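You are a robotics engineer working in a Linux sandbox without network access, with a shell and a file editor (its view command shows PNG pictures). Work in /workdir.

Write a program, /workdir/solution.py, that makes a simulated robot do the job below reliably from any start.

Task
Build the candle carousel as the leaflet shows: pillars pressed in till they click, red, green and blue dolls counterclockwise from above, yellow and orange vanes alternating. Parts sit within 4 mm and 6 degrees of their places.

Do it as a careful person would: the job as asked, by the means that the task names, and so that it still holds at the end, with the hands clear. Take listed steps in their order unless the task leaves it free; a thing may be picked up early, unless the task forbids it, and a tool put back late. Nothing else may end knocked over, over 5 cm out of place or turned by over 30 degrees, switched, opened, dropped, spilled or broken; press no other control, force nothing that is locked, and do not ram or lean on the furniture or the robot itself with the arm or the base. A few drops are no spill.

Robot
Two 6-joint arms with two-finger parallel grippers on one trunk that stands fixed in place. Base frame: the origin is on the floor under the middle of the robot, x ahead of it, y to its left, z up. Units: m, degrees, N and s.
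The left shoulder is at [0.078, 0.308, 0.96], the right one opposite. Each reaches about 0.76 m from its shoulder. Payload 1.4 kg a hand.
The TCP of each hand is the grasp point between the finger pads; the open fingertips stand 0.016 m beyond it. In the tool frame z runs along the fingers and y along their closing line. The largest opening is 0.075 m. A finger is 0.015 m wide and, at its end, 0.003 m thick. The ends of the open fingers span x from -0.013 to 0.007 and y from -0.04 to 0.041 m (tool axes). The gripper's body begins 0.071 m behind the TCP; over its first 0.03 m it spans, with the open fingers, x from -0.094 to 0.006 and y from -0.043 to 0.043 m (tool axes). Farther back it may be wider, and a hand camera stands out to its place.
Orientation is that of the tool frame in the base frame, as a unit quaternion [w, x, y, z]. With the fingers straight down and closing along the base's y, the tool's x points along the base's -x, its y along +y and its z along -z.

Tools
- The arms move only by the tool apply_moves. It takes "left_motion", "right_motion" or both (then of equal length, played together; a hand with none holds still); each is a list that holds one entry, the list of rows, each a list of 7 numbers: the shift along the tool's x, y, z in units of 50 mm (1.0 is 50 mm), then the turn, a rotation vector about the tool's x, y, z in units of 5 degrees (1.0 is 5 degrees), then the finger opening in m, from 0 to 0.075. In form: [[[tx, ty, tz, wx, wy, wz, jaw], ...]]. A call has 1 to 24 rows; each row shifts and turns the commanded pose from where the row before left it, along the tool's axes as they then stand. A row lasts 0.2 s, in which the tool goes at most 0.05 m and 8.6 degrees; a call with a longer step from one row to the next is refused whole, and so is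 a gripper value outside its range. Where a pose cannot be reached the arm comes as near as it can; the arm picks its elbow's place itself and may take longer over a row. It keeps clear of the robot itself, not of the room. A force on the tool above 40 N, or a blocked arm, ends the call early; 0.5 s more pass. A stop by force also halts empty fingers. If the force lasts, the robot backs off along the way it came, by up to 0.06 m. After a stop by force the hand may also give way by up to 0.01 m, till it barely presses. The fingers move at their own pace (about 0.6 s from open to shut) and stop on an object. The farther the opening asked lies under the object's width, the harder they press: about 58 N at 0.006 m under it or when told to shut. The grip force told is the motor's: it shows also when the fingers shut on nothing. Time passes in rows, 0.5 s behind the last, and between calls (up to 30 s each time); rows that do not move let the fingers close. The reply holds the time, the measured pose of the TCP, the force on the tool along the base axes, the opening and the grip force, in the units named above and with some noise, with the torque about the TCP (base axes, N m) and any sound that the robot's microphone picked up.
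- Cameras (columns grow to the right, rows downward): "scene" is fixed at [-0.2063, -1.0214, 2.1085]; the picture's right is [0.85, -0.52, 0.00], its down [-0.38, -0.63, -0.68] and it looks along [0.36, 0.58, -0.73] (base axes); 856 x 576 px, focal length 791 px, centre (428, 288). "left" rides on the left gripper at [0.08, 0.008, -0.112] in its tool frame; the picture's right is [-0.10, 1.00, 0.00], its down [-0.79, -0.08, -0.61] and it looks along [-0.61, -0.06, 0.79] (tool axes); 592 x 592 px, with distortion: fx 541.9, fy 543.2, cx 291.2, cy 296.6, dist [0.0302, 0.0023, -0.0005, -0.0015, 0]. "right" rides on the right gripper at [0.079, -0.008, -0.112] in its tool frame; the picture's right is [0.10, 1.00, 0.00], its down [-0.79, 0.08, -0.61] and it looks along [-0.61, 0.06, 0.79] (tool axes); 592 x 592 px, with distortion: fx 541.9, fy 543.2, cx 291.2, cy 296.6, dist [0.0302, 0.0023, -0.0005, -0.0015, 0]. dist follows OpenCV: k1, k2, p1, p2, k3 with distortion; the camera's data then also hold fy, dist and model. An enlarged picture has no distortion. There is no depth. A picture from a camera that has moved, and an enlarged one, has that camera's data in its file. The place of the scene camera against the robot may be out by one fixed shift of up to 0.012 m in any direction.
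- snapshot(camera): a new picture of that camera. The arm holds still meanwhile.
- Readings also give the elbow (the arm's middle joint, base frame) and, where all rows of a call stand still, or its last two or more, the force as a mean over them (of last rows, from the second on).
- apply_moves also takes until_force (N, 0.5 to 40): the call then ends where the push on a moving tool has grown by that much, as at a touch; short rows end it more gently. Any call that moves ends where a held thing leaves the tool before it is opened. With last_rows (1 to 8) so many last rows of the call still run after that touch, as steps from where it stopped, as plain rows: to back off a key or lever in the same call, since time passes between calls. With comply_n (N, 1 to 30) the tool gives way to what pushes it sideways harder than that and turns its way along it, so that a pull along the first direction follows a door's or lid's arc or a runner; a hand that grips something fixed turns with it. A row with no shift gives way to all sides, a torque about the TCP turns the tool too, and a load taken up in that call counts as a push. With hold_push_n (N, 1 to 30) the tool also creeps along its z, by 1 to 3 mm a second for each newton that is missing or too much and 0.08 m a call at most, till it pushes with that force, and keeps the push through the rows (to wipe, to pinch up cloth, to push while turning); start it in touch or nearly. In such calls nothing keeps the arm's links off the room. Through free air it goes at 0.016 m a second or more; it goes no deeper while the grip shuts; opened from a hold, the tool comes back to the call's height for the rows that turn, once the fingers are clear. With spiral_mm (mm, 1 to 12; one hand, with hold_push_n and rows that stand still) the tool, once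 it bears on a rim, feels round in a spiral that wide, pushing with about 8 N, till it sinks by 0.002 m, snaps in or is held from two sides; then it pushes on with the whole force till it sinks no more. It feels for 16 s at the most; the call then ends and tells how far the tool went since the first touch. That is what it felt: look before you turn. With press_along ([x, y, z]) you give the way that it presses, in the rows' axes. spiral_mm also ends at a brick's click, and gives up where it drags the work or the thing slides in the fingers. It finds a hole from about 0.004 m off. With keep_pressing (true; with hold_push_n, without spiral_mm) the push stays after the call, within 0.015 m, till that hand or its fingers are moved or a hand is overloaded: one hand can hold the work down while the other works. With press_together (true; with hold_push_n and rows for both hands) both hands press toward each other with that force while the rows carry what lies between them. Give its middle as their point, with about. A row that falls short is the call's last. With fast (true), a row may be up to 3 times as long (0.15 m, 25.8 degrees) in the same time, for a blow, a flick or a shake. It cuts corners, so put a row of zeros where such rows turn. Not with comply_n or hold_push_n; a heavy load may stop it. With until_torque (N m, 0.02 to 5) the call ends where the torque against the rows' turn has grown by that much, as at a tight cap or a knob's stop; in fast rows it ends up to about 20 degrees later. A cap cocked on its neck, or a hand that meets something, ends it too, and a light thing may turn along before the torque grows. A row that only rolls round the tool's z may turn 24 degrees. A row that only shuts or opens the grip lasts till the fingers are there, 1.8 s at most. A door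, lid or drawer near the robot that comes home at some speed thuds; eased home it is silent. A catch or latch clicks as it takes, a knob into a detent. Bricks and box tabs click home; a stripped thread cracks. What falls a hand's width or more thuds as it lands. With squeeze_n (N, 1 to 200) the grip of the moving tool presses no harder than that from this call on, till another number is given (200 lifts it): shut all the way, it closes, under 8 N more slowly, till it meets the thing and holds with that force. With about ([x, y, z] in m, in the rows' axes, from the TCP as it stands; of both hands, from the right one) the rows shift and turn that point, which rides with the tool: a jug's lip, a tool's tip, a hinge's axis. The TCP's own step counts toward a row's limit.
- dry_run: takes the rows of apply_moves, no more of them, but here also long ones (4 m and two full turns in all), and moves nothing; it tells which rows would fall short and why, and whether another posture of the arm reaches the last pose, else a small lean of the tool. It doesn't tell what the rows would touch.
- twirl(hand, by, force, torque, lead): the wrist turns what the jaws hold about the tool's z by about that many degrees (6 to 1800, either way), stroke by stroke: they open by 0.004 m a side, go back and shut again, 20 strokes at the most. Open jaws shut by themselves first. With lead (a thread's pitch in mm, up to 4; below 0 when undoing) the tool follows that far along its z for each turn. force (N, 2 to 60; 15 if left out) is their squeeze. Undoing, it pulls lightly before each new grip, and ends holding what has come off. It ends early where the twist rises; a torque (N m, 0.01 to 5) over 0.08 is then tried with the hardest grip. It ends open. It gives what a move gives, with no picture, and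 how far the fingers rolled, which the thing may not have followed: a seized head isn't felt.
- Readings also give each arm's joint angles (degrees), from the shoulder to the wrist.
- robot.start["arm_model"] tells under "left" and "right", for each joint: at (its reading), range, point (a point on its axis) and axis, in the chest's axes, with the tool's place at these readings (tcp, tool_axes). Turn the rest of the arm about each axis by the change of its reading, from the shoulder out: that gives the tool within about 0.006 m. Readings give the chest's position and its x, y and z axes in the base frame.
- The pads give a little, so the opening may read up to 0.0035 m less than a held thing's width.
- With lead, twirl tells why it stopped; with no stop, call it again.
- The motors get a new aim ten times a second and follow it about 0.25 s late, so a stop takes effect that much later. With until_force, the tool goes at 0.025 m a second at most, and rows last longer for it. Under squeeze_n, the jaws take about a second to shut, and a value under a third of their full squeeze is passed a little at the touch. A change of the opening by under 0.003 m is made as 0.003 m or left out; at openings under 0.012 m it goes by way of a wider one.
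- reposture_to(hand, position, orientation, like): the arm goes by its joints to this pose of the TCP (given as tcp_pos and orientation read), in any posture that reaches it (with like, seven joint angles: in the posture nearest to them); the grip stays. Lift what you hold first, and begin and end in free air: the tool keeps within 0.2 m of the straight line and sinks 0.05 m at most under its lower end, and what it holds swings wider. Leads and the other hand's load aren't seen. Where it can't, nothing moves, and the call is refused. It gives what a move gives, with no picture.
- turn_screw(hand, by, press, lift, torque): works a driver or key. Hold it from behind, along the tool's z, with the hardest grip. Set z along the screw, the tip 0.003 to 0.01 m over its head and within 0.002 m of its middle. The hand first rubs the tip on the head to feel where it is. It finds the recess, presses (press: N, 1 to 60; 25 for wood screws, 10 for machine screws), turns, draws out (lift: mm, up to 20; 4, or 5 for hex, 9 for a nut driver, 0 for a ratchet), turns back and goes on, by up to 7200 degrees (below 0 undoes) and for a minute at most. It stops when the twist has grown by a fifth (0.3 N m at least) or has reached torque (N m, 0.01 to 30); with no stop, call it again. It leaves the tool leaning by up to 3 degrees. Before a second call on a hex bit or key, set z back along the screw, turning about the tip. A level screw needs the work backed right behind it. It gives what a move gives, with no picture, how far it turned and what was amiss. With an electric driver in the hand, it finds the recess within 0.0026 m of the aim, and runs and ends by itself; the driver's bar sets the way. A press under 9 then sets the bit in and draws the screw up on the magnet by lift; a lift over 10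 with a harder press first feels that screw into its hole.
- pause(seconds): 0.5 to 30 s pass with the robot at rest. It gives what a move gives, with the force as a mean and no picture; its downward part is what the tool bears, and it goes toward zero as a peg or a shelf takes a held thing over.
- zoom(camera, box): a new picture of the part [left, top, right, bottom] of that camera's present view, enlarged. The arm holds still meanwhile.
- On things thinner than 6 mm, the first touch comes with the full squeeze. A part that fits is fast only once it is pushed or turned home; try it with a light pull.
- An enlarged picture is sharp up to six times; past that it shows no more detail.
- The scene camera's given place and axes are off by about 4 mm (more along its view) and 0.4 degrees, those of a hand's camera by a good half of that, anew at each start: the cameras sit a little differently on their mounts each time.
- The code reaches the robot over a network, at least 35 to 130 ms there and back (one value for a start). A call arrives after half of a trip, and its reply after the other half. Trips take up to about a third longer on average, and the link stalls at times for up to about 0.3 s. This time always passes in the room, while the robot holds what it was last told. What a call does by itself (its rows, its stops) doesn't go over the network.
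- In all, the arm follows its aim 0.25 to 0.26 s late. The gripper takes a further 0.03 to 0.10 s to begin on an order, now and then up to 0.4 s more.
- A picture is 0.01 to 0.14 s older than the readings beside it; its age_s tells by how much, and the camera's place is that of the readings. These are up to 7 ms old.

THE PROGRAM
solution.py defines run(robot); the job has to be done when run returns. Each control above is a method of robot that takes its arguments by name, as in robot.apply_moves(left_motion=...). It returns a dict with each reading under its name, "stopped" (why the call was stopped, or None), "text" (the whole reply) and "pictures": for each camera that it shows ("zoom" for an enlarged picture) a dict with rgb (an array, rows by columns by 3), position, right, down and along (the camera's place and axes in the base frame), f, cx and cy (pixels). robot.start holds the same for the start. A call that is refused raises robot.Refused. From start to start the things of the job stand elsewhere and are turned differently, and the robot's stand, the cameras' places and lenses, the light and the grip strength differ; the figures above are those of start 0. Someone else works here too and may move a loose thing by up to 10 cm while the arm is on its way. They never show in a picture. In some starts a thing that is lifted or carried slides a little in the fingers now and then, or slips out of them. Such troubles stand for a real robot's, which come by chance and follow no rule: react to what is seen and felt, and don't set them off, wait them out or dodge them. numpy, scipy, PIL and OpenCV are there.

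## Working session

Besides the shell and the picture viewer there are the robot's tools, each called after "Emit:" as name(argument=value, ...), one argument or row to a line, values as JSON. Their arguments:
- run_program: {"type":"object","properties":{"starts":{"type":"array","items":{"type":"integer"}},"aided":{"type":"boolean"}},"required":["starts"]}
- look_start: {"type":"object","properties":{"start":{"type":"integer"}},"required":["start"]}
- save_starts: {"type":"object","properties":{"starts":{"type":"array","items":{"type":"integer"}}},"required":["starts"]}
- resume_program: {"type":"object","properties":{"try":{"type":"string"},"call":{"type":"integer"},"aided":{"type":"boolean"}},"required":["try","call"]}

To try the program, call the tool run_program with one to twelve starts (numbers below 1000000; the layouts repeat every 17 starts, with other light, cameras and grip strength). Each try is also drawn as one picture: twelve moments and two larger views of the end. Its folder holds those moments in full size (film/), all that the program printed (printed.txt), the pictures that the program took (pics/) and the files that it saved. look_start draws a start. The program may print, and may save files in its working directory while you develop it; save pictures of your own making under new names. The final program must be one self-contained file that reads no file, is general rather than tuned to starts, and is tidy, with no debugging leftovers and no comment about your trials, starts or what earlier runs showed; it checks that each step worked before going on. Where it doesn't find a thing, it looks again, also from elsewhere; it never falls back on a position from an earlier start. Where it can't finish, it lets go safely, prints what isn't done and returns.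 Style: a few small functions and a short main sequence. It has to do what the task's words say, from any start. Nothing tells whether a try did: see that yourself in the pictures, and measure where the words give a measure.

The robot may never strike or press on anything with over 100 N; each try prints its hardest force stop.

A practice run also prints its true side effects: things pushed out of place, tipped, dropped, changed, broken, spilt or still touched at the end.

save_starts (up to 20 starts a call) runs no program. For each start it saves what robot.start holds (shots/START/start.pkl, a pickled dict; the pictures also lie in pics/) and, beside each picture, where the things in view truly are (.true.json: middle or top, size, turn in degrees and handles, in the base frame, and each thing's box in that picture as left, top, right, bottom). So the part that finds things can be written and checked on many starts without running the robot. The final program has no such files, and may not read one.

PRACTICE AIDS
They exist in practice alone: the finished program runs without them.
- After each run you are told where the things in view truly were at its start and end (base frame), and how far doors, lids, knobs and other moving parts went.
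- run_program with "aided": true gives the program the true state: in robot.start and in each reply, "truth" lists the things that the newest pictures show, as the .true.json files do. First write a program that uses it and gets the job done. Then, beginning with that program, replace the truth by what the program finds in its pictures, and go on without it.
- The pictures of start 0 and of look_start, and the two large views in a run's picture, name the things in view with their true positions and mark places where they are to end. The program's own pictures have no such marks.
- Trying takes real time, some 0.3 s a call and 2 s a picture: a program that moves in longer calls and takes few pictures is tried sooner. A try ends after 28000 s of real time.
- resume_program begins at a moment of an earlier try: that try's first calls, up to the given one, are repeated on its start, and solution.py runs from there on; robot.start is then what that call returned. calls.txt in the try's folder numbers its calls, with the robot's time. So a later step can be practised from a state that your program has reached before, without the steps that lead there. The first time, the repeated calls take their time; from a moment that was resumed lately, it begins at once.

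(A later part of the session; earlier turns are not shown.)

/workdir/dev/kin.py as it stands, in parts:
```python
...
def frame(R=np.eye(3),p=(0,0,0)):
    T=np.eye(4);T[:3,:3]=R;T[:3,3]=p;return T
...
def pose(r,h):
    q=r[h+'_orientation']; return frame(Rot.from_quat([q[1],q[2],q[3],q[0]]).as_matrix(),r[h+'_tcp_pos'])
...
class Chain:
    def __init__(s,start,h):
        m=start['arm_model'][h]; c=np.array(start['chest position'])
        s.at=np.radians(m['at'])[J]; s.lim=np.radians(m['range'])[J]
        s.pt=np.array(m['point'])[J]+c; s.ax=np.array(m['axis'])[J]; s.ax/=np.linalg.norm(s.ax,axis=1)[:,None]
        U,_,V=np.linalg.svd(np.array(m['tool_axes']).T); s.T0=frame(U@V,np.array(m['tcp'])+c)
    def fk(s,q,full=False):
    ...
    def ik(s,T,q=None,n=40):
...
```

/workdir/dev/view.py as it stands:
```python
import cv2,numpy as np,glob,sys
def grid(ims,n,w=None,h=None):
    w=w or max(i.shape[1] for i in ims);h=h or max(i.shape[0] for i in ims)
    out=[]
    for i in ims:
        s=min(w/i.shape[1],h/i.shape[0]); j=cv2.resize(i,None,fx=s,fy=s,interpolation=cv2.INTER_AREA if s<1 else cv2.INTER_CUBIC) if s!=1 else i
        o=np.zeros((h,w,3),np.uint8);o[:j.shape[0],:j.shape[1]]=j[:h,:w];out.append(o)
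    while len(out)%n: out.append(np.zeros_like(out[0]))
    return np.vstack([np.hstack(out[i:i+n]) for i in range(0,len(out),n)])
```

View /workdir/pics/a.png

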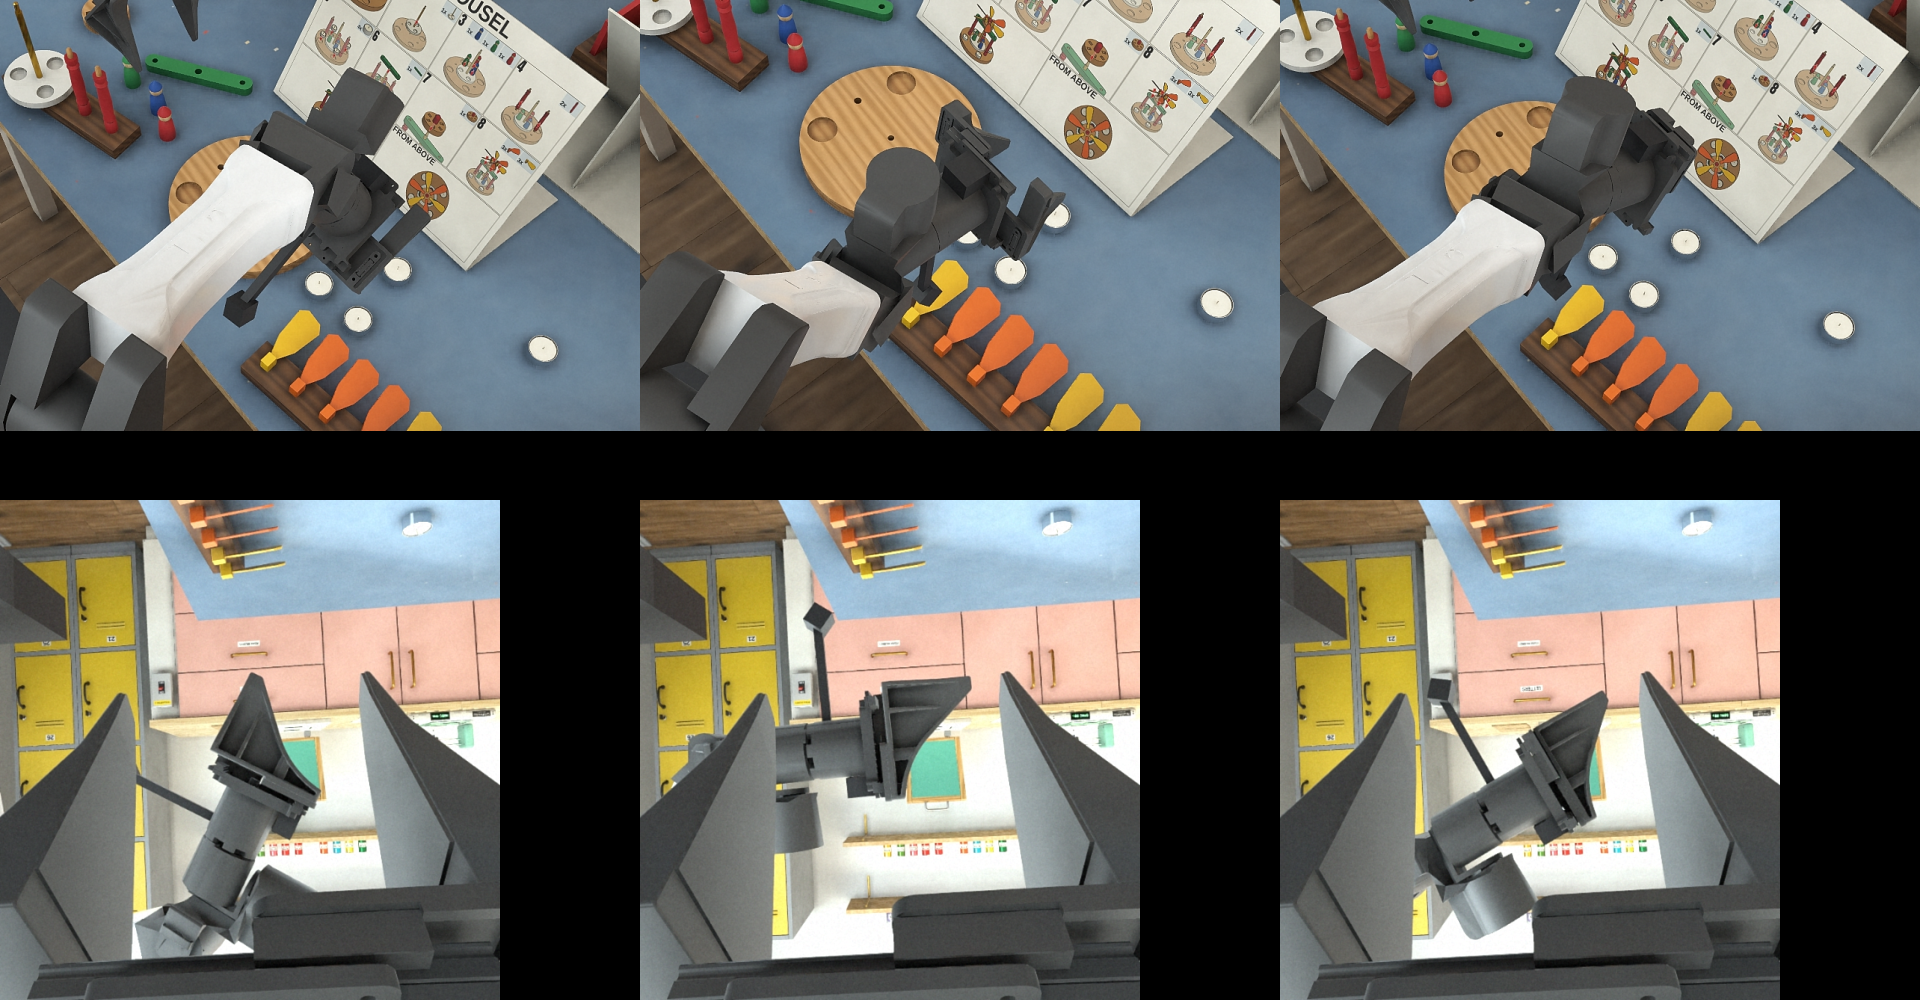

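View /workdir/pics/b.png

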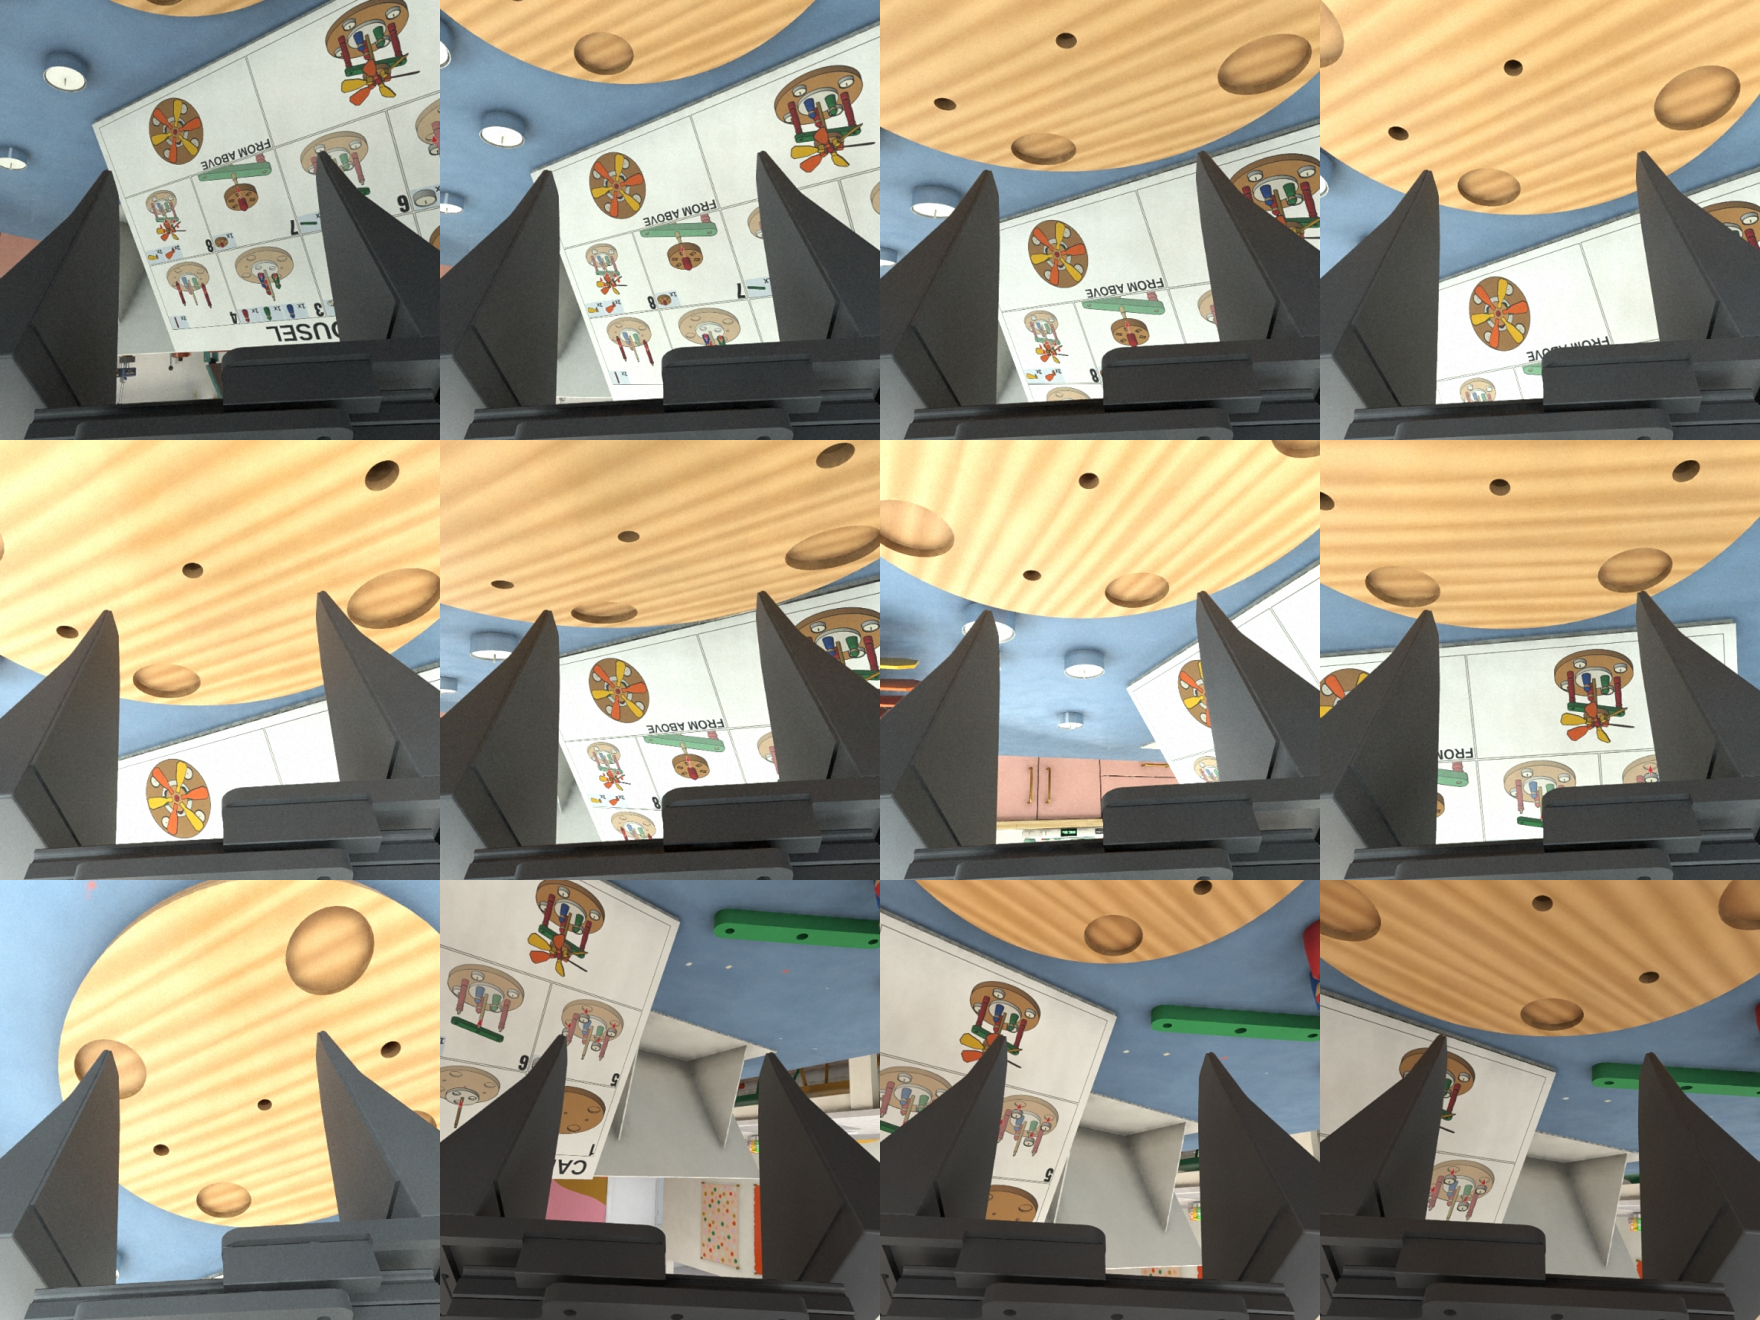

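```bash
cd /workdir/dev; cat > t2.py <<'E'
from kin import *
np.set_printoptions(precision=2,suppress=True,linewidth=200,floatmode='fixed',sign=' ')
s=pickle.load(open('../shots/13/start.pkl','rb'))
C={h:Chain(s,h) for h in ('left','right')}
for l in pickle.load(open('../runs/005_start13/log.pkl','rb')):
    if l[0]!='move':continue
    h=l[1];r=l[3];q=np.radians(r[h+'_joint angles'])[J];qc,_=C[h].ik(l[2][-1],q)
    T,Jm,_=C[h].fk(q,True)
    F=r.get(h+'_mean force',r[h+'_force'])
    print(h[0],'%2d'%len(l[2]),np.degrees(q).round(0).astype(int),np.degrees(q-qc),Jm.T@np.r_[r[h+'_force'],r[h+'_torque']],np.round((T[:3,3]-l[2][-1][:3,3])*1000))
E
python3 t2.py | awk 'NR<=62 || NR>=88'
```

```text
l  2 [-24   8  86  83  90 -24] [ 0.62 -1.25  1.18 -2.74  0.30  1.12] [ 0.26  0.36  1.99  1.39 -0.33  0.25] [ 7.00 -0.00 -0.00]
r 12 [  1  19  78  82  62 -87] [-0.20 -1.04  1.15 -1.35  1.80  1.87] [ 0.69  1.86  3.64  2.25  0.24  0.46] [-0.00 -6.00 -0.00]
l 13 [ 14  26  62  74  44 -66] [-0.28 -0.27 -0.46 -0.56  1.78  1.80] [ 1.57  1.81  3.45  2.50  0.16  0.48] [ 4.00  5.00  2.00]
r 12 [ 16  11  91  49  96  12] [-0.39 -0.62  1.32 -0.70 -2.21 -2.52] [-0.35  1.27  3.25  2.26  0.01 -0.20] [-3.00  1.00 -3.00]
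r  8 [ 20   3 144 -53 109   1] [-0.40 -0.96 -1.09  5.84 -1.09  1.19] [-0.53 -1.62 -1.88 -0.89  0.08  0.00] [-1.00  1.00 -8.00]
r  4 [ 18   0 118  -2 107   8] [ 0.42 -0.96  1.21 -4.64  1.63 -0.96] [ 0.50  0.84  2.35  1.29  0.01 -0.10] [ 6.00 -0.00 14.00]
r  7 [-20  -2 102  59  85 -17] [-0.21 -1.14  1.72 -2.60  1.52  1.57] [-0.02  1.09  3.19  2.00  0.04  0.23] [ 1.00 -5.00 -1.00]
l  8 [29 36 66 42 89 -1] [-0.54 -1.00  1.21 -1.32 -2.06 -2.31] [-0.45  2.20  4.27  3.24  0.14 -0.13] [ 1.00  0.00  4.00]
l  3 [ 29  36  66  42  90   1] [-0.54 -1.00  1.01 -1.32 -0.66 -0.81] [-0.33  2.04  4.25  3.31  0.06 -0.13] [ 3.00  3.00  5.00]
l  2 [ 29  37  76  33  90   1] [-0.44 -0.42 -0.95  2.66 -0.66 -0.71] [-0.59 -1.19 -0.78 -0.13  0.12 -0.16] [-3.00  5.00  5.00]
l  3 [ 29  37  76  32  90   1] [-0.44 -0.42 -0.95  0.96 -0.66 -0.71] [-0.19 -1.42 -1.39 -0.62 -0.00 -0.08] [ 2.00  2.00  8.00]
l  2 [ 30  42  84  20  90   1] [-0.34 -0.51 -0.78  2.87 -0.56 -0.71] [-0.12 -0.65 -0.19  0.13  0.01 -0.07] [-4.00  5.00  4.00]
l  3 [ 30  42  84  18  90   1] [-0.34 -0.41 -0.78  0.97 -0.56 -0.71] [-0.32 -1.70 -1.31 -0.44  0.05 -0.11] [ 2.00  1.00  6.00]
l  2 [ 29  55  56  43  90   1] [-0.28 -2.05  1.77 -5.13 -0.38 -0.89] [-0.17  1.29  3.24  2.85  0.05 -0.11] [16.00 -7.00 14.00]
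l  3 [ 29  55  56  47  90   1] [-0.28 -1.75  1.77 -1.63 -0.38 -0.89] [-0.26  2.47  4.27  3.39  0.09 -0.10] [ 3.00  1.00  8.00]
l  1 [ 29  57  60  43  90   1] [-0.28 -1.82  0.31  1.40 -0.38 -0.79] [-0.04 -0.83 -0.33  0.14  0.03 -0.10] [-1.00  3.00 14.00]
l  3 [ 30  58  60  42  90   1] [-0.18 -1.62  0.41  0.30 -0.38 -0.79] [-0.19 -1.51 -1.02 -0.24  0.06 -0.10] [  2.00   0.00  12.00]
l  4 [ 30  40  98   0  91   1] [-0.35  2.27 -1.45  1.95 -0.58 -0.58] [-0.21 -0.07 -2.72 -1.76  0.04 -0.05] [ -2.00   4.00 -16.00]
l  3 [30 40 98 -1 91  1] [-0.25  2.17 -0.85  1.15 -0.58 -0.58] [-0.60  0.05 -2.30 -1.49  0.09 -0.09] [ -3.00   3.00 -17.00]
l  5 [ 27  48  72  32  75 -28] [ 0.41 -1.30  0.70 -1.57  0.91  1.36] [ 1.22  1.65  3.76  2.79 -0.34  0.39] [ 3.00 -4.00  9.00]
l  3 [ 27  48  72  33  75 -29] [ 0.41 -1.30  0.71 -0.67  0.71  0.86] [ 0.63 -0.16  1.15  1.19 -0.22  0.22] [ 0.00 -3.00  8.00]
l  8 [  32   48   72   32  104   28] [-0.73 -0.96  1.03 -1.34 -1.17 -1.03] [-0.58  1.34  3.09  2.29  0.13 -0.31] [ 4.00  3.00  4.00]
l  3 [  32   48   72   32  105   28] [-0.63 -0.96  1.03 -1.34 -0.87 -0.73] [-1.10  1.04  2.31  1.70  0.29 -0.32] [ 3.00  2.00  4.00]
l  6 [ 33  62  43  72  91   8] [-0.56 -0.77  0.22 -2.05  1.20  1.63] [-0.33  2.40  4.14  3.78  0.21 -0.06] [ 12.00   0.00   4.00]
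l  3 [ 33  62  43  74  91   7] [-0.56 -0.67  0.02 -0.35  0.90  0.63] [-0.50  2.44  4.26  3.90  0.27 -0.05] [ 6.00  4.00  5.00]
l  3 [ 33  62  43  74  91   7] [-0.56 -0.67  0.02 -0.35  0.90  0.63] [-0.29  2.81  4.46  3.90  0.21 -0.05] [ 6.00  4.00  5.00]
l  4 [ 30  46  64  44  91   2] [ 0.21  3.06 -2.77  3.60  0.40  0.95] [ 0.23 -1.93 -4.10 -3.25 -0.06  0.13] [ -6.00   2.00 -16.00]
l  3 [ 30  46  65  42  91   2] [ 0.21  2.96 -1.87  1.50  0.40  0.75] [ 0.74 -1.15 -3.87 -3.36 -0.22  0.18] [ -2.00  -1.00 -18.00]
l  3 [ 32  45  66  42  91   2] [-0.49  2.66 -1.07  1.00  0.30  0.65] [-0.28 -1.02 -3.61 -3.17  0.15  0.06] [  1.00   5.00 -19.00]
l  3 [ 32  45  66  42  91   2] [-0.49  2.66 -1.07  1.00  0.30  0.65] [-0.40 -1.29 -3.51 -2.91  0.14  0.08] [  1.00   5.00 -19.00]
l  6 [ 27  45  67  41  91   2] [ 0.31  2.16 -0.07  0.50  0.40  0.45] [ 0.70  0.41 -1.08 -1.27 -0.25  0.16] [ -5.00   0.00 -19.00]
l  3 [ 27  45  67  41  91   2] [ 0.31  2.16 -0.07  0.50  0.40  0.45] [ 0.08  0.57 -0.80 -1.06 -0.04  0.11] [ -5.00   0.00 -19.00]
l  6 [ 32  45  67  41  91   2] [-0.39  2.16 -0.07  0.40  0.30  0.55] [-0.44  0.64 -0.56 -0.88  0.19  0.00] [ -1.00   6.00 -19.00]
l  3 [ 32  45  67  41  91   2] [-0.39  2.16 -0.17  0.40  0.30  0.55] [ 0.22  0.58 -0.48 -0.78 -0.06  0.09] [ -1.00   5.00 -19.00]
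l  6 [ 27  44  67  41  91   2] [ 0.31  1.96  0.13  0.30  0.40  0.45] [ 0.16  0.34 -1.02 -1.20 -0.08  0.12] [ -5.00   0.00 -19.00]
l  3 [ 27  44  67  41  91   2] [ 0.31  1.96  0.13  0.30  0.40  0.45] [ 0.36  0.47 -0.73 -0.97 -0.11  0.10] [ -5.00   0.00 -19.00]
l  3 [ 30  44  67  41  91   2] [-0.29  1.96  0.03  0.30  0.40  0.55] [-0.27  0.76 -0.37 -0.76  0.11 -0.02] [ -2.00   5.00 -18.00]
l  3 [ 30  45  67  41  91   2] [-0.29 -0.84  0.13  0.20  0.40  0.45] [-0.19 -0.35  0.21  0.42  0.07  0.12] [ 2.00  3.00  6.00]
l  3 [ 30  45  67  41  91   2] [-0.29 -0.84  0.13  0.20  0.40  0.45] [-0.01 -0.78 -0.10  0.35  0.04  0.05] [ 2.00  3.00  6.00]
l  6 [ 30  42  67  41  91   2] [-0.29  2.46 -0.07  0.40  0.40  0.45] [-0.01  0.24 -1.25 -1.41  0.02  0.08] [ -1.00   5.00 -22.00]
l  3 [ 30  42  67  41  91   2] [-0.29  2.46 -0.07  0.40  0.40  0.45] [-0.22  0.49 -1.20 -1.47  0.09  0.05] [ -1.00   5.00 -22.00]
l  6 [ 30  45  67  41  91   2] [-0.29 -0.54  0.13  0.20  0.40  0.45] [-0.12  1.51  3.38  2.65  0.06 -0.02] [ 1.00  3.00  4.00]
l  3 [ 30  45  67  41  91   2] [-0.29 -0.54  0.03  0.20  0.40  0.45] [-0.01  1.92  3.62  2.72  0.02  0.00] [ 2.00  3.00  4.00]
l  6 [ 30  42  67  41  91   2] [-0.29  2.86 -0.17  0.40  0.40  0.45] [ 0.02  0.66 -0.59 -0.93 -0.00  0.04] [ -1.00   5.00 -25.00]
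l  3 [ 30  42  67  41  91   2] [-0.29  2.86 -0.17  0.40  0.40  0.45] [-0.16  0.82 -0.88 -1.30  0.04  0.02] [ -1.00   5.00 -25.00]
l  3 [ 30  42  67  41  91   2] [-0.29 -0.04 -0.07  0.30  0.40  0.35] [-0.17 -0.58 -0.88 -0.57  0.06  0.10] [ 1.00  4.00  0.00]
l  3 [ 30  42  70  41  91   2] [-0.19 -0.04  0.13  0.30  0.40  0.45] [ 0.13 -1.08 -2.03 -1.47 -0.01  0.07] [-0.00  3.00 -1.00]
l  3 [ 30  42  70  41  91   2] [-0.19 -0.04  0.23  0.30  0.40  0.45] [-0.15 -1.27 -2.23 -1.53  0.06  0.07] [-1.00  3.00 -1.00]
l  5 [ 30  42  64  41  91   2] [-0.19 -0.14  0.73  0.30  0.40  0.45] [-0.21  1.33  2.70  2.13  0.09 -0.05] [-2.00  4.00 -4.00]
l  3 [ 30  42  64  41  91   2] [-0.19 -0.14  0.73  0.30  0.40  0.45] [-0.60  1.76  3.24  2.47  0.21 -0.02] [-2.00  4.00 -4.00]
l  5 [ 30  42  68  41  91   2] [-0.19 -0.04 -1.27  0.30  0.30  0.45] [-0.28 -1.46 -1.63 -0.90  0.14 -0.03] [ 5.00 -0.00  7.00]
l  3 [ 30  42  69  41  91   2] [-0.29 -0.04 -1.17  0.30  0.30  0.45] [-0.17 -1.84 -2.08 -1.17  0.08  0.02] [ 5.00  1.00  7.00]
l  5 [ 30  42  65  41  91   2] [-0.19 -0.14  1.03  0.20  0.40  0.45] [-0.13  1.32  2.26  1.68  0.01  0.01] [-3.00  5.00 -5.00]
l  3 [ 30  42  65  41  91   2] [-0.29 -0.04  1.03  0.20  0.40  0.45] [-0.24  1.96  2.98  2.10  0.09  0.02] [-3.00  6.00 -6.00]
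l  3 [ 30  42  66  41  91   2] [-0.19 -0.04 -1.17  0.20  0.40  0.45] [-0.10 -1.67 -2.36 -1.59  0.05  0.03] [ 5.00  0.00  7.00]
l  2 [ 30  42  66  42  91   2] [-0.19 -0.04 -0.57 -1.50  0.40  0.45] [-0.12 -1.04 -1.28 -0.85  0.01  0.01] [ 9.00 -2.00  6.00]
l  3 [ 30  42  66  43  91   2] [-0.19 -0.04 -0.57 -0.70  0.40  0.45] [-0.25 -0.38 -0.29 -0.16  0.08  0.00] [ 6.00 -1.00  4.00]
l  4 [ 30  42  66  39  91   2] [-0.19 -0.04 -0.57  1.70  0.40  0.45] [-0.42 -0.01  0.10  0.17  0.15  0.01] [-2.00  4.00  1.00]
l  3 [ 30  42  66  39  91   2] [-0.19 -0.04 -0.57  1.30  0.40  0.45] [-0.49  0.03  0.20  0.24  0.17  0.02] [-1.00  4.00  2.00]
l  4 [ 30  42  66  42  91   2] [-0.19 -0.04 -0.27 -1.70  0.30  0.45] [ 0.28 -1.07 -1.80 -1.36 -0.07  0.09] [ 8.00 -2.00  4.00]
l  3 [ 30  42  66  42  91   2] [-0.19 -0.04 -0.27 -1.50  0.40  0.35] [ 0.27 -1.44 -1.99 -1.38 -0.05  0.05] [ 8.00 -1.00  4.00]
l  4 [ 30  42  66  39  91   2] [-0.19 -0.04 -0.27  1.10  0.40  0.45] [ 0.53 -1.22 -1.22 -0.57 -0.17  0.09] [-1.00  4.00  0.00]
r  2 [ 36  51  67  28  90   2] [ 0.15 -0.88 -0.92  2.59 -0.61  0.67] [-0.06 -1.46 -1.34 -0.61 -0.05  0.10] [-5.00  1.00  9.00]
r  3 [ 36  51  67  26  90   2] [ 0.15 -0.78 -0.82  0.99 -0.61  0.67] [ 0.01 -1.08 -0.75 -0.20 -0.09  0.06] [-1.00  4.00 11.00]
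r  2 [ 36  63  41  48  90   2] [ 0.12 -1.12  0.12 -1.01 -0.59  0.52] [-0.07  2.76  4.52  4.11 -0.03  0.06] [  3.00   6.00  11.00]
r  3 [ 36  63  41  49  90   2] [ 0.12 -1.12  0.02 -0.61 -0.49  0.52] [-0.02  2.02  3.81  3.64 -0.11  0.01] [  2.00   5.00  11.00]
r  1 [ 36  64  46  44  90   2] [ 0.12 -1.77 -0.47  2.44 -0.49  0.52] [ 0.32 -1.09 -0.57 -0.02 -0.20  0.12] [-4.00  1.00 17.00]
r  3 [ 36  64  46  43  90   2] [ 0.12 -1.67 -0.47  0.94 -0.49  0.52] [ 0.30 -2.29 -1.81 -0.84 -0.16  0.11] [  1.00   4.00  18.00]
r  3 [ 36  48  84   8  90   1] [-0.02  2.22 -1.28  3.65 -0.63  0.46] [ 0.69  0.09 -2.86 -2.13 -0.25  0.14] [-10.00  -5.00 -22.00]
r  3 [ 36  48  84   6  90   1] [-0.12  2.12 -1.08  1.35 -0.63  0.46] [ 0.38 -0.53 -3.31 -2.28 -0.13  0.15] [ -4.00  -2.00 -17.00]
r  4 [ 34  52  66  27  77 -20] [ 0.24 -2.17  2.45 -3.62  2.06  2.24] [ 0.72  2.20  4.61  3.44 -0.21  0.36] [  6.00   2.00  12.00]
r  3 [ 34  52  66  29  76 -22] [ 0.24 -1.97  2.05 -1.52  1.26  0.74] [ 1.03  2.15  4.66  3.55 -0.31  0.42] [ 0.00 -1.00  9.00]
r  8 [  40   56   58   35  110   32] [-0.34 -1.80  1.53 -2.41 -2.10 -2.35] [-1.00  2.27  4.54  3.64  0.32 -0.50] [  3.00   4.00  11.00]
r  3 [  40   56   58   36  110   34] [-0.34 -1.70  1.53 -1.11 -1.20 -0.75] [-1.92  2.55  4.89  3.87  0.57 -0.62] [ 1.00  0.00  8.00]
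r  6 [ 41  63  40  64  93   8] [-0.26 -1.77  1.60 -2.50  1.62  1.83] [-0.72  3.18  4.85  4.34  0.34 -0.09] [ 10.00   1.00   8.00]
r  3 [ 41  63  40  66  92   7] [-0.26 -1.67  1.30 -0.90  1.12  0.93] [-0.30  3.14  5.12  4.76  0.20 -0.04] [ 5.00 -2.00  9.00]
r  2 [ 41  65  26  76  92   7] [-0.36 -3.34  3.19 -3.62  1.12  0.73] [-0.14  1.47  2.80  3.34  0.16  0.03] [ 11.00   2.00  15.00]
r  3 [ 41  66  26  77  92   7] [-0.36 -2.64  3.19 -2.02  1.12  0.63] [-0.23  1.33  2.49  2.95  0.16  0.02] [ 5.00 -3.00  9.00]
r 10 [  0  -4 104  59  92   1] [ 0.07  0.67 -0.70 -1.28  1.80  1.27] [-0.18 -0.81 -2.77 -2.04  0.16  0.08] [ 9.00 -4.00  1.00]
```

```bash
cd /workdir/dev; cat > meas.py <<'E'
from kin import *
import json
from scipy.optimize import least_squares
from scipy.ndimage import map_coordinates, gaussian_filter
np.set_printoptions(precision=2,suppress=True,linewidth=200)
def load(f):
    p=json.load(open(f+'.json'));p['rgb']=cv2.imread(f+'.png')[...,::-1];return p
def camT(p):
    U,_,V=np.linalg.svd(np.c_[p['right'],p['down'],p['along']]);return frame(U@V,p['position'])
def project(p,T,X):
    c=(np.atleast_2d(X)-T[:3,3])@T[:3,:3];x=c[:,0]/c[:,2];y=c[:,1]/c[:,2]
    if 'dist' in p:
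        k1,k2,p1,p2,_=p['dist'];r=x*x+y*y;s=1+k1*r+k2*r*r
        x,y=x*s+2*p1*x*y+p2*(r+2*x*x),y*s+p1*(r+2*y*y)+2*p2*x*y
    return np.c_[p['cx']+p['f']*x,p['cy']+p.get('fy',p['f'])*y]
def back(p,T,uv,z):
    uv=np.atleast_2d(uv);d=np.c_[(uv[:,0]-p['cx'])/p['f'],(uv[:,1]-p['cy'])/p.get('fy',p['f']),np.ones(len(uv))]@T[:3,:3].T
    return T[:3,3]+d*((z-T[2,3])/d[:,2])[:,None]
def edge(img,u,n,W):
    s=np.arange(-W,W+.01,.25);P=u[:,None]+n[:,None]*s[None,:,None]
    v=np.stack([map_coordinates(img[...,c],[P[...,1],P[...,0]],order=1,mode='nearest') for c in range(3)],-1)
    g=np.linalg.norm(v[:,4:]-v[:,:-4],axis=-1);k=g.argmax(1);w=np.clip(g-.6*g.max(1,keepdims=True),0,None)*(abs(np.arange(g.shape[1])-k[:,None])<7)
    return (w*s[2:-2]).sum(1)/(w.sum(1)+1e-9),g.max(1)
def circ(p,T,uv,r,z,W=5):
    img=gaussian_filter(p['rgb'].astype(float),(.7,.7,0));c=back(p,T,uv,z)[0];a=np.linspace(0,2*np.pi,120,endpoint=False);e=np.c_[np.cos(a),np.sin(a),0*a]
    for it in range(6):
        u=project(p,T,c+r*e);t=np.roll(u,1,0)-np.roll(u,-1,0);n=np.c_[t[:,1],-t[:,0]];n/=np.linalg.norm(n,axis=1)[:,None]
        d,g=edge(img,u,n,W if it<3 else 2.5);X=back(p,T,u+n*d[:,None],z)
        s=least_squares(lambda v:np.linalg.norm(X[:,:2]-v[:2],axis=1)-v[2],[*c[:2],r],loss='cauchy',f_scale=.0002);c[:2]=s.x[:2];r=s.x[2]
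    return c,r,np.median(abs(s.fun))
if __name__=='__main__':
    p=load('../runs/003_start16/pics/007_zoom');T=camT(p)
    C,R,e=circ(p,T,[432,312],.1165,.76,8);print(C*1000,R*2000,e*1000)
    for uv,r in (([432,307],.004),([283,269],.005),([582,345],.005),([341,155],.02),([594,219],.02),([267,397],.02),([527,464],.02)):
        c,r,e=circ(p,T,uv,r,.76);d=c-C;print('%.2f %.1f dia %.2f'%(np.linalg.norm(d)*1000,np.degrees(np.arctan2(d[1],d[0])),r*2000),e*1000)
    p=load('../runs/003_start16/pics/008_zoom');T=camT(p)
    C,R,e=circ(p,T,[360,298],.054,.775,8);print(C*1000,R*2000,e*1000)
    for uv,r in (([393,235],.014),([285,305],.014),([395,353],.014)):
        c,r,e=circ(p,T,uv,r,.775);d=c-C;print('%.2f %.1f dia %.2f'%(np.linalg.norm(d)*1000,np.degrees(np.arctan2(d[1],d[0])),r*2000),e*1000)
    p=load('../runs/003_start16/pics/010_zoom');T=camT(p)
    C,R,e=circ(p,T,[466,46],.0055,.755,4);print(C*1000,R*2000,e*1000)
    c,R,e=circ(p,T,[611,97],.0045,.755,4);print(c*1000,R*2000,e*1000,np.linalg.norm(c-C))
    p=load('../runs/003_start16/pics/009_zoom');T=camT(p)
    C,R,e=circ(p,T,[436,326],.0375,.76,8);print(C*1000,R*2000,e*1000)
    for q in ([[311,860],[363,871],[352,900],[304,890]],[[515,901],[566,911],[558,941],[508,931]],[[436,975],[468,966],[483,1012],[450,1021]]):
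        X=back(p,T,np.array(q)-[0,576],.76);print(np.linalg.norm(X-np.roll(X,1,0),axis=1)*1000,np.linalg.norm(X.mean(0)-C)*1000)
E
python3 meas.py
```

```text
[522.48  42.01 760.  ] 237.93929379471584 0.0641049427185375
0.12 14.1 dia 8.24 0.022345018294215972
74.65 87.5 dia 10.06 0.023934945499038632
74.61 -92.3 dia 10.07 0.031676197427410374
90.65 42.6 dia 39.59 0.031079361790947724
90.75 -47.4 dia 39.61 0.029068251142490634
90.72 132.5 dia 39.61 0.029191034136484897
90.64 -137.3 dia 39.65 0.03729062608684788
[414.79 422.25 775.  ] 110.97134353942876 0.07913530527034127
34.25 -11.4 dia 26.92 0.031925389573219526
34.27 108.8 dia 26.91 0.0328812751547421
34.26 -131.2 dia 26.94 0.03446339214071073
[685.8  287.57 755.  ] 11.276074523788058 0.0369557808575908
[675.22 213.79 755.  ] 9.09420696806214 0.023022500494645007 0.07452849807967263
[572.08 423.45 760.  ] 78.0165497304001 0.046058854024609575
[ 8.13 13.48  8.06 12.41] 26.345164042651053
[ 8.1  13.1   8.14 12.84] 26.244790270286906
[12.97  8.07 13.06  8.29] 26.104423864110235
```

```bash
cd /workdir/dev; python3 - <<'E'
import json
S={}
for i in range(17):
    t=json.load(open(f'../shots/{i}/pics/000_scene.true.json'))['things']
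    for a in t: S.setdefault(a['name'],set()).add((tuple(a['size']),tuple(a['foot_top_z'])))
    print(i,' '.join(f"{a['name'][0]}{a['centre'][:2]}{a['yaw']:.0f}" if 'vane' in a['name'] else f"T{a['centre'][:2]}" for a in sorted(t,key=lambda a:(a['name'][0]=='t',-a['centre'][1])) if 'tea' in a['name'] or 'vane' in a['name']).replace(', ',',').replace('0.','.'))
print(S)
E
cat > t3.py <<'E'
from meas import *
s=pickle.load(open('../shots/13/start.pkl','rb'))
C={h:Chain(s,h) for h in ('left','right')}
B=frame(rot([0,0,np.radians(-92)]),[.522,.037,.76])
cs=[(0,0,.1186,300),(0,0,.0041,24),(.0744,0,.005,24),(-.0744,0,.005,24)]+[(.0904*np.cos(a),.0904*np.sin(a),.01975,60) for a in np.radians([45,135,225,315])]
P=[];Tg=[];big=[]
for x,y,r,n in cs:
    a=np.linspace(0,2*np.pi,n,endpoint=False);P.append(np.c_[x+r*np.cos(a),y+r*np.sin(a),0*a]);Tg.append(np.c_[-np.sin(a),np.cos(a),0*a]);big+=[r]*n
P=np.vstack(P)@B[:3,:3].T+B[:3,3];Tg=np.vstack(Tg)@B[:3,:3].T;big=np.array(big)
out=[]
from view import grid
for l in pickle.load(open('../runs/005_start13/log.pkl','rb')):
    if l[0]!='pic' or l[2]!='base':continue
    p=l[3];T0=camT(p);img=gaussian_filter(p['rgb'].astype(float),(.8,.8,0));h=l[1]
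    H0=pose(l[4],h)
    def mk(v): return frame(rot(v[3:])@T0[:3,:3],T0[:3,3]+v[:3])
    G=np.sqrt(sum(cv2.Sobel(gaussian_filter(img,(2,2,0)),-1,*d)**2 for d in((1,0),(0,1))).sum(-1));G=np.minimum(G,80)*(img[...,0]-img[...,2]>15)
    best=None
    for rx in np.arange(-8,8.1,.5):
      for ry in np.arange(-8,8.1,.5):
        v=np.r_[0,0,0,T0[:3,:3]@np.radians([rx,ry,0])];u=project(p,mk(v),P);k=(abs(u-296)<290).all(1)
        sc=(G[u[k,1].astype(int),u[k,0].astype(int)]-15).sum()
        if best is None or sc>best[0]:best=(sc,v)
    v=best[1]
    for W in (25,16,10,6,4,3,2):
        T=mk(v);u=project(p,T,P);t=project(p,T,P+1e-4*Tg)-u;n=np.c_[t[:,1],-t[:,0]];n/=np.linalg.norm(n,axis=1)[:,None]
        k=(abs(u-296)<290).all(1)&(((P-T[:3,3])@T[:3,2])>.02)&((big>.01)|(W<8))&((u[:,1]<205)|(abs(u[:,0]-296)<115))
        d,g=edge(img,u[k],n[k],W);m=u[k]+n[k]*d[:,None]
        r=least_squares(lambda v:np.r_[((project(p,mk(v),P[k])-m)*n[k]).sum(1),v[:3]/.02*W/4,v[3:]/.1*W/4],v,loss='cauchy',f_scale=W/5,x_scale=[.001]*3+[.01]*3);v=r.x
    T=mk(v);D=T@inv(T0);H=D@H0
    q=np.radians(l[4][h+'_joint angles'])[J];q,_=C[h].ik(H0,q);q2,_=C[h].ik(H,q)
    print(h[0],np.degrees(q).round(),'dp',(H[:3,3]-H0[:3,3])*1000,'dr',np.degrees(H0[:3,:3].T@v[3:]),'dq',np.degrees(q2-q),'res %.2f'%np.median(abs(r.fun)),k.sum())
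    o=p['rgb'][...,::-1].copy()
    for a in project(p,T,P[k]): cv2.circle(o,tuple(a.round().astype(int)),1,(0,0,255),-1)
    out.append(o[:400])
cv2.imwrite('../pics/a.png',grid(out,5,380,257))
E
python3 t3.py
```

```text
0 y[.424,-.166]6 o[.429,-.216]6 o[.435,-.266]6 o[.44,-.315]6 y[.445,-.365]6 y[.451,-.415]6 T[.641,-.133] T[.549,-.149] T[.542,-.267] T[.548,-.342]
1 y[.421,-.143]3 o[.424,-.193]3 o[.427,-.243]3 o[.43,-.293]3 y[.433,-.343]3 y[.436,-.393]3 T[.614,-.109] T[.507,-.117] T[.552,-.243]
2 y[.429,-.135]-5 o[.425,-.184]-5 o[.421,-.234]-5 o[.417,-.284]-5 y[.413,-.334]-5 y[.409,-.384]-5 T[.594,-.133] T[.655,-.186] T[.543,-.217] T[.637,-.291]
3 y[.436,-.163]-2 o[.435,-.213]-2 o[.433,-.263]-2 o[.432,-.313]-2 y[.43,-.363]-2 y[.429,-.413]-2 T[.574,-.142] T[.644,-.204] T[.537,-.253]
4 y[.417,-.149]-2 o[.415,-.198]-2 o[.413,-.248]-2 o[.411,-.298]-2 y[.409,-.348]-2 y[.407,-.398]-2 T[.589,-.154] T[.6,-.227] T[.658,-.285]
5 y[.436,-.124]6 o[.44,-.174]6 o[.445,-.224]6 o[.45,-.273]6 y[.455,-.323]6 y[.46,-.373]6 T[.547,-.125] T[.638,-.166] T[.598,-.273] T[.609,-.358]
6 y[.415,-.168]4 o[.418,-.218]3 o[.421,-.268]3 o[.424,-.318]3 y[.427,-.368]3 y[.43,-.417]3 T[.534,-.148] T[.619,-.151] T[.635,-.284]
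7 y[.417,-.156]-1 o[.416,-.206]-1 o[.415,-.256]-1 o[.413,-.306]-1 y[.412,-.356]-1 y[.411,-.406]-1 T[.575,-.129] T[.514,-.17] T[.513,-.267]
8 y[.46,-.176]-3 o[.457,-.226]-3 o[.454,-.276]-3 o[.451,-.326]-3 y[.448,-.376]-3 y[.445,-.426]-3 T[.565,-.13] T[.627,-.219] T[.547,-.272]
9 y[.425,-.145]-3 o[.423,-.195]-3 o[.421,-.245]-3 o[.419,-.295]-3 y[.416,-.345]-3 y[.414,-.395]-3 T[.628,-.171] T[.559,-.18] T[.619,-.254] T[.679,-.381]
10 y[.425,-.129]0 o[.425,-.179]0 o[.425,-.229]0 o[.424,-.279]0 y[.424,-.329]0 y[.424,-.379]0 T[.61,-.13] T[.653,-.199] T[.615,-.276]
11 y[.436,-.175]1 o[.438,-.225]1 o[.439,-.275]1 o[.44,-.325]1 y[.441,-.375]1 y[.442,-.425]1 T[.544,-.166] T[.618,-.183] T[.664,-.296] T[.598,-.3]
12 y[.437,-.162]-3 o[.435,-.211]-3 o[.432,-.261]-3 o[.429,-.311]-3 y[.427,-.361]-3 y[.424,-.411]-3 T[.631,-.132] T[.637,-.213] T[.596,-.283] T[.683,-.364]
13 y[.419,-.173]7 o[.425,-.223]7 o[.431,-.273]7 o[.437,-.322]7 y[.444,-.372]7 y[.45,-.421]7 T[.512,-.126] T[.611,-.177] T[.517,-.2]
14 y[.43,-.116]-2 o[.428,-.166]-2 o[.426,-.216]-2 o[.424,-.266]-2 y[.422,-.316]-2 y[.42,-.366]-2 T[.655,-.14] T[.573,-.145] T[.601,-.259]
15 y[.438,-.154]2 o[.44,-.204]2 o[.441,-.254]2 o[.443,-.304]2 y[.445,-.354]2 y[.446,-.404]2 T[.631,-.186] T[.627,-.246] T[.619,-.313] T[.683,-.355]
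16 y[.435,-.137]-5 o[.43,-.187]-5 o[.426,-.237]-5 o[.421,-.287]-5 y[.416,-.336]-5 y[.412,-.386]-5 T[.639,-.12] T[.574,-.157] T[.565,-.262]
{'carousel base': {((0.233, 0.233, 0.02), (0.74, 0.76))}, 'doll turntable': {((0.108, 0.108, 0.173), (0.747, 0.92))}, 'green carousel doll': {((0.026, 0.026, 0.066), (0.74, 0.806))}, 'carousel bridge': {((0.18, 0.026, 0.015), (0.74, 0.755))}, 'rotor hub': {((0.075, 0.075, 0.044), (0.74, 0.784))}, 'yellow vane': {((0.096, 0.038, 0.039), (0.745, 0.787))}, 'orange vane': {((0.096, 0.038, 0.039), (0.745, 0.787))}, 'tea light': {((0.038, 0.038, 0.016), (0.74, 0.756))}, 'turned pillar': {((0.018, 0.018, 0.144), (0.748, 0.892))}, 'red carousel doll': {((0.026, 0.026, 0.066), (0.74, 0.806))}, 'blue carousel doll': {((0.026, 0.026, 0.066), (0.74, 0.806))}}
l [29. 36. 66. 42. 90.  1.] dp [-4.48  4.24 -1.19] dr [-0.15  2.   -0.03] dq [-0.14  0.52 -1.39  2.87  0.04 -0.07] res 0.07 46
l [29. 37. 76. 31. 90.  1.] dp [-0.87  8.47 -2.46] dr [1.14 2.13 0.29] dq [-1.23  0.8  -1.6   2.94 -1.84 -1.32] res 0.07 167
l [30. 42. 84. 18. 91.  1.] dp [-0.23  9.27 -3.13] dr [1.2  2.11 0.29] dq [-1.36  0.73 -1.4   2.8  -1.97 -1.44] res 0.09 262
l [29. 55. 56. 47. 90.  1.] dp [-0.36  9.07 -0.96] dr [1.27 2.03 0.13] dq [-1.26  1.24 -2.43  3.24 -1.71 -1.34] res 0.10 249
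l [29. 58. 60. 42. 90.  1.] dp [-0.03  9.33 -1.4 ] dr [1.35 2.03 0.11] dq [-1.33  1.22 -2.32  3.15 -1.8  -1.39] res 0.10 164
l [30. 40. 98. -1. 91.  1.] dp [ 23.21  10.14 -17.84] dr [9.29 0.01 4.01] dq [ -5.43   5.77  -5.82   0.98 -12.92  -8.13] res 0.78 198
l [ 27.  48.  72.  33.  75. -29.] dp [-1.39  6.32 -1.31] dr [ 2.    1.04 -0.21] dq [-0.98  1.   -1.99  3.2  -1.67 -1.24] res 0.08 248
l [ 32.  48.  73.  32. 105.  28.] dp [-0.74  9.82 -2.93] dr [0.13 2.57 0.72] dq [-1.36  0.76 -1.42  2.64 -1.89 -1.43] res 0.11 229
l [33. 62. 43. 74. 91.  7.] dp [2.09 8.13 1.27] dr [ 1.09  1.8  -0.25] dq [-1.34  2.08 -4.02  3.6  -1.28 -1.08] res 0.12 301
l [33. 62. 43. 74. 91.  7.] dp [2.08 8.09 1.24] dr [ 1.08  1.8  -0.25] dq [-1.33  2.1  -4.05  3.61 -1.27 -1.07] res 0.12 300
l [30. 46. 65. 42. 91.  2.] dp [-2.46  6.29 -3.53] dr [1.21 2.28 0.4 ] dq [-0.89  1.15 -1.81  2.91 -1.67 -1.18] res 0.08 267
r [37. 36. 70. 30. 90.  2.] dp [ -59.79   28.75 -121.5 ] dr [  8.19 -23.47  -2.74] dq [ 12.2    1.53  47.82 -71.76  19.36   0.3 ] res 0.81 152
r [36. 48. 60. 37. 90.  2.] dp [-2.8  -7.94 -0.05] dr [0.31 1.19 1.17] dq [-0.55 -0.74  0.84  1.1  -0.05  0.72] res 0.07 184
r [36. 51. 67. 26. 90.  2.] dp [-3.48 -7.49  0.07] dr [0.31 1.19 1.1 ] dq [-0.45 -0.83  1.01  1.02  0.    0.73] res 0.10 268
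r [36. 63. 41. 49. 90.  2.] dp [-2.5  -6.8   1.45] dr [0.47 1.12 1.09] dq [-0.38 -0.68  0.68  1.13  0.26  0.75] res 0.09 256
r [36. 64. 47. 43. 90.  2.] dp [-2.66 -7.11  1.18] dr [0.43 1.17 1.06] dq [-0.41 -0.72  0.82  1.07  0.21  0.69] res 0.09 182
r [36. 48. 84.  6. 90.  1.] dp [-3.5  -3.33 -7.17] dr [1.   0.03 2.58] dq [ 0.03 -0.14  2.09 -1.87  1.02  2.61] res 0.55 223
r [ 34.  52.  65.  29.  76. -21.] dp [-1.2  -8.06  0.08] dr [0.06 1.49 1.41] dq [-0.57 -0.07 -0.5   2.1   0.28  0.59] res 0.07 259
r [ 40.  56.  58.  37. 110.  34.] dp [-3.23 -8.23  0.65] dr [0.94 0.38 0.83] dq [-0.37 -1.49  2.43 -0.17  0.39  0.8 ] res 0.08 289
r [41. 63. 40. 66. 92.  7.] dp [  1.02 -10.22   3.43] dr [1.21 0.89 1.45] dq [-0.71 -0.77  0.71  1.07  0.95  0.8 ] res 0.09 300
r [41. 65. 26. 77. 92.  7.] dp [ 0.49 -9.23  3.54] dr [1.2  0.88 1.39] dq [-0.58 -0.65  0.45  1.19  0.97  0.86] res 0.08 351
```

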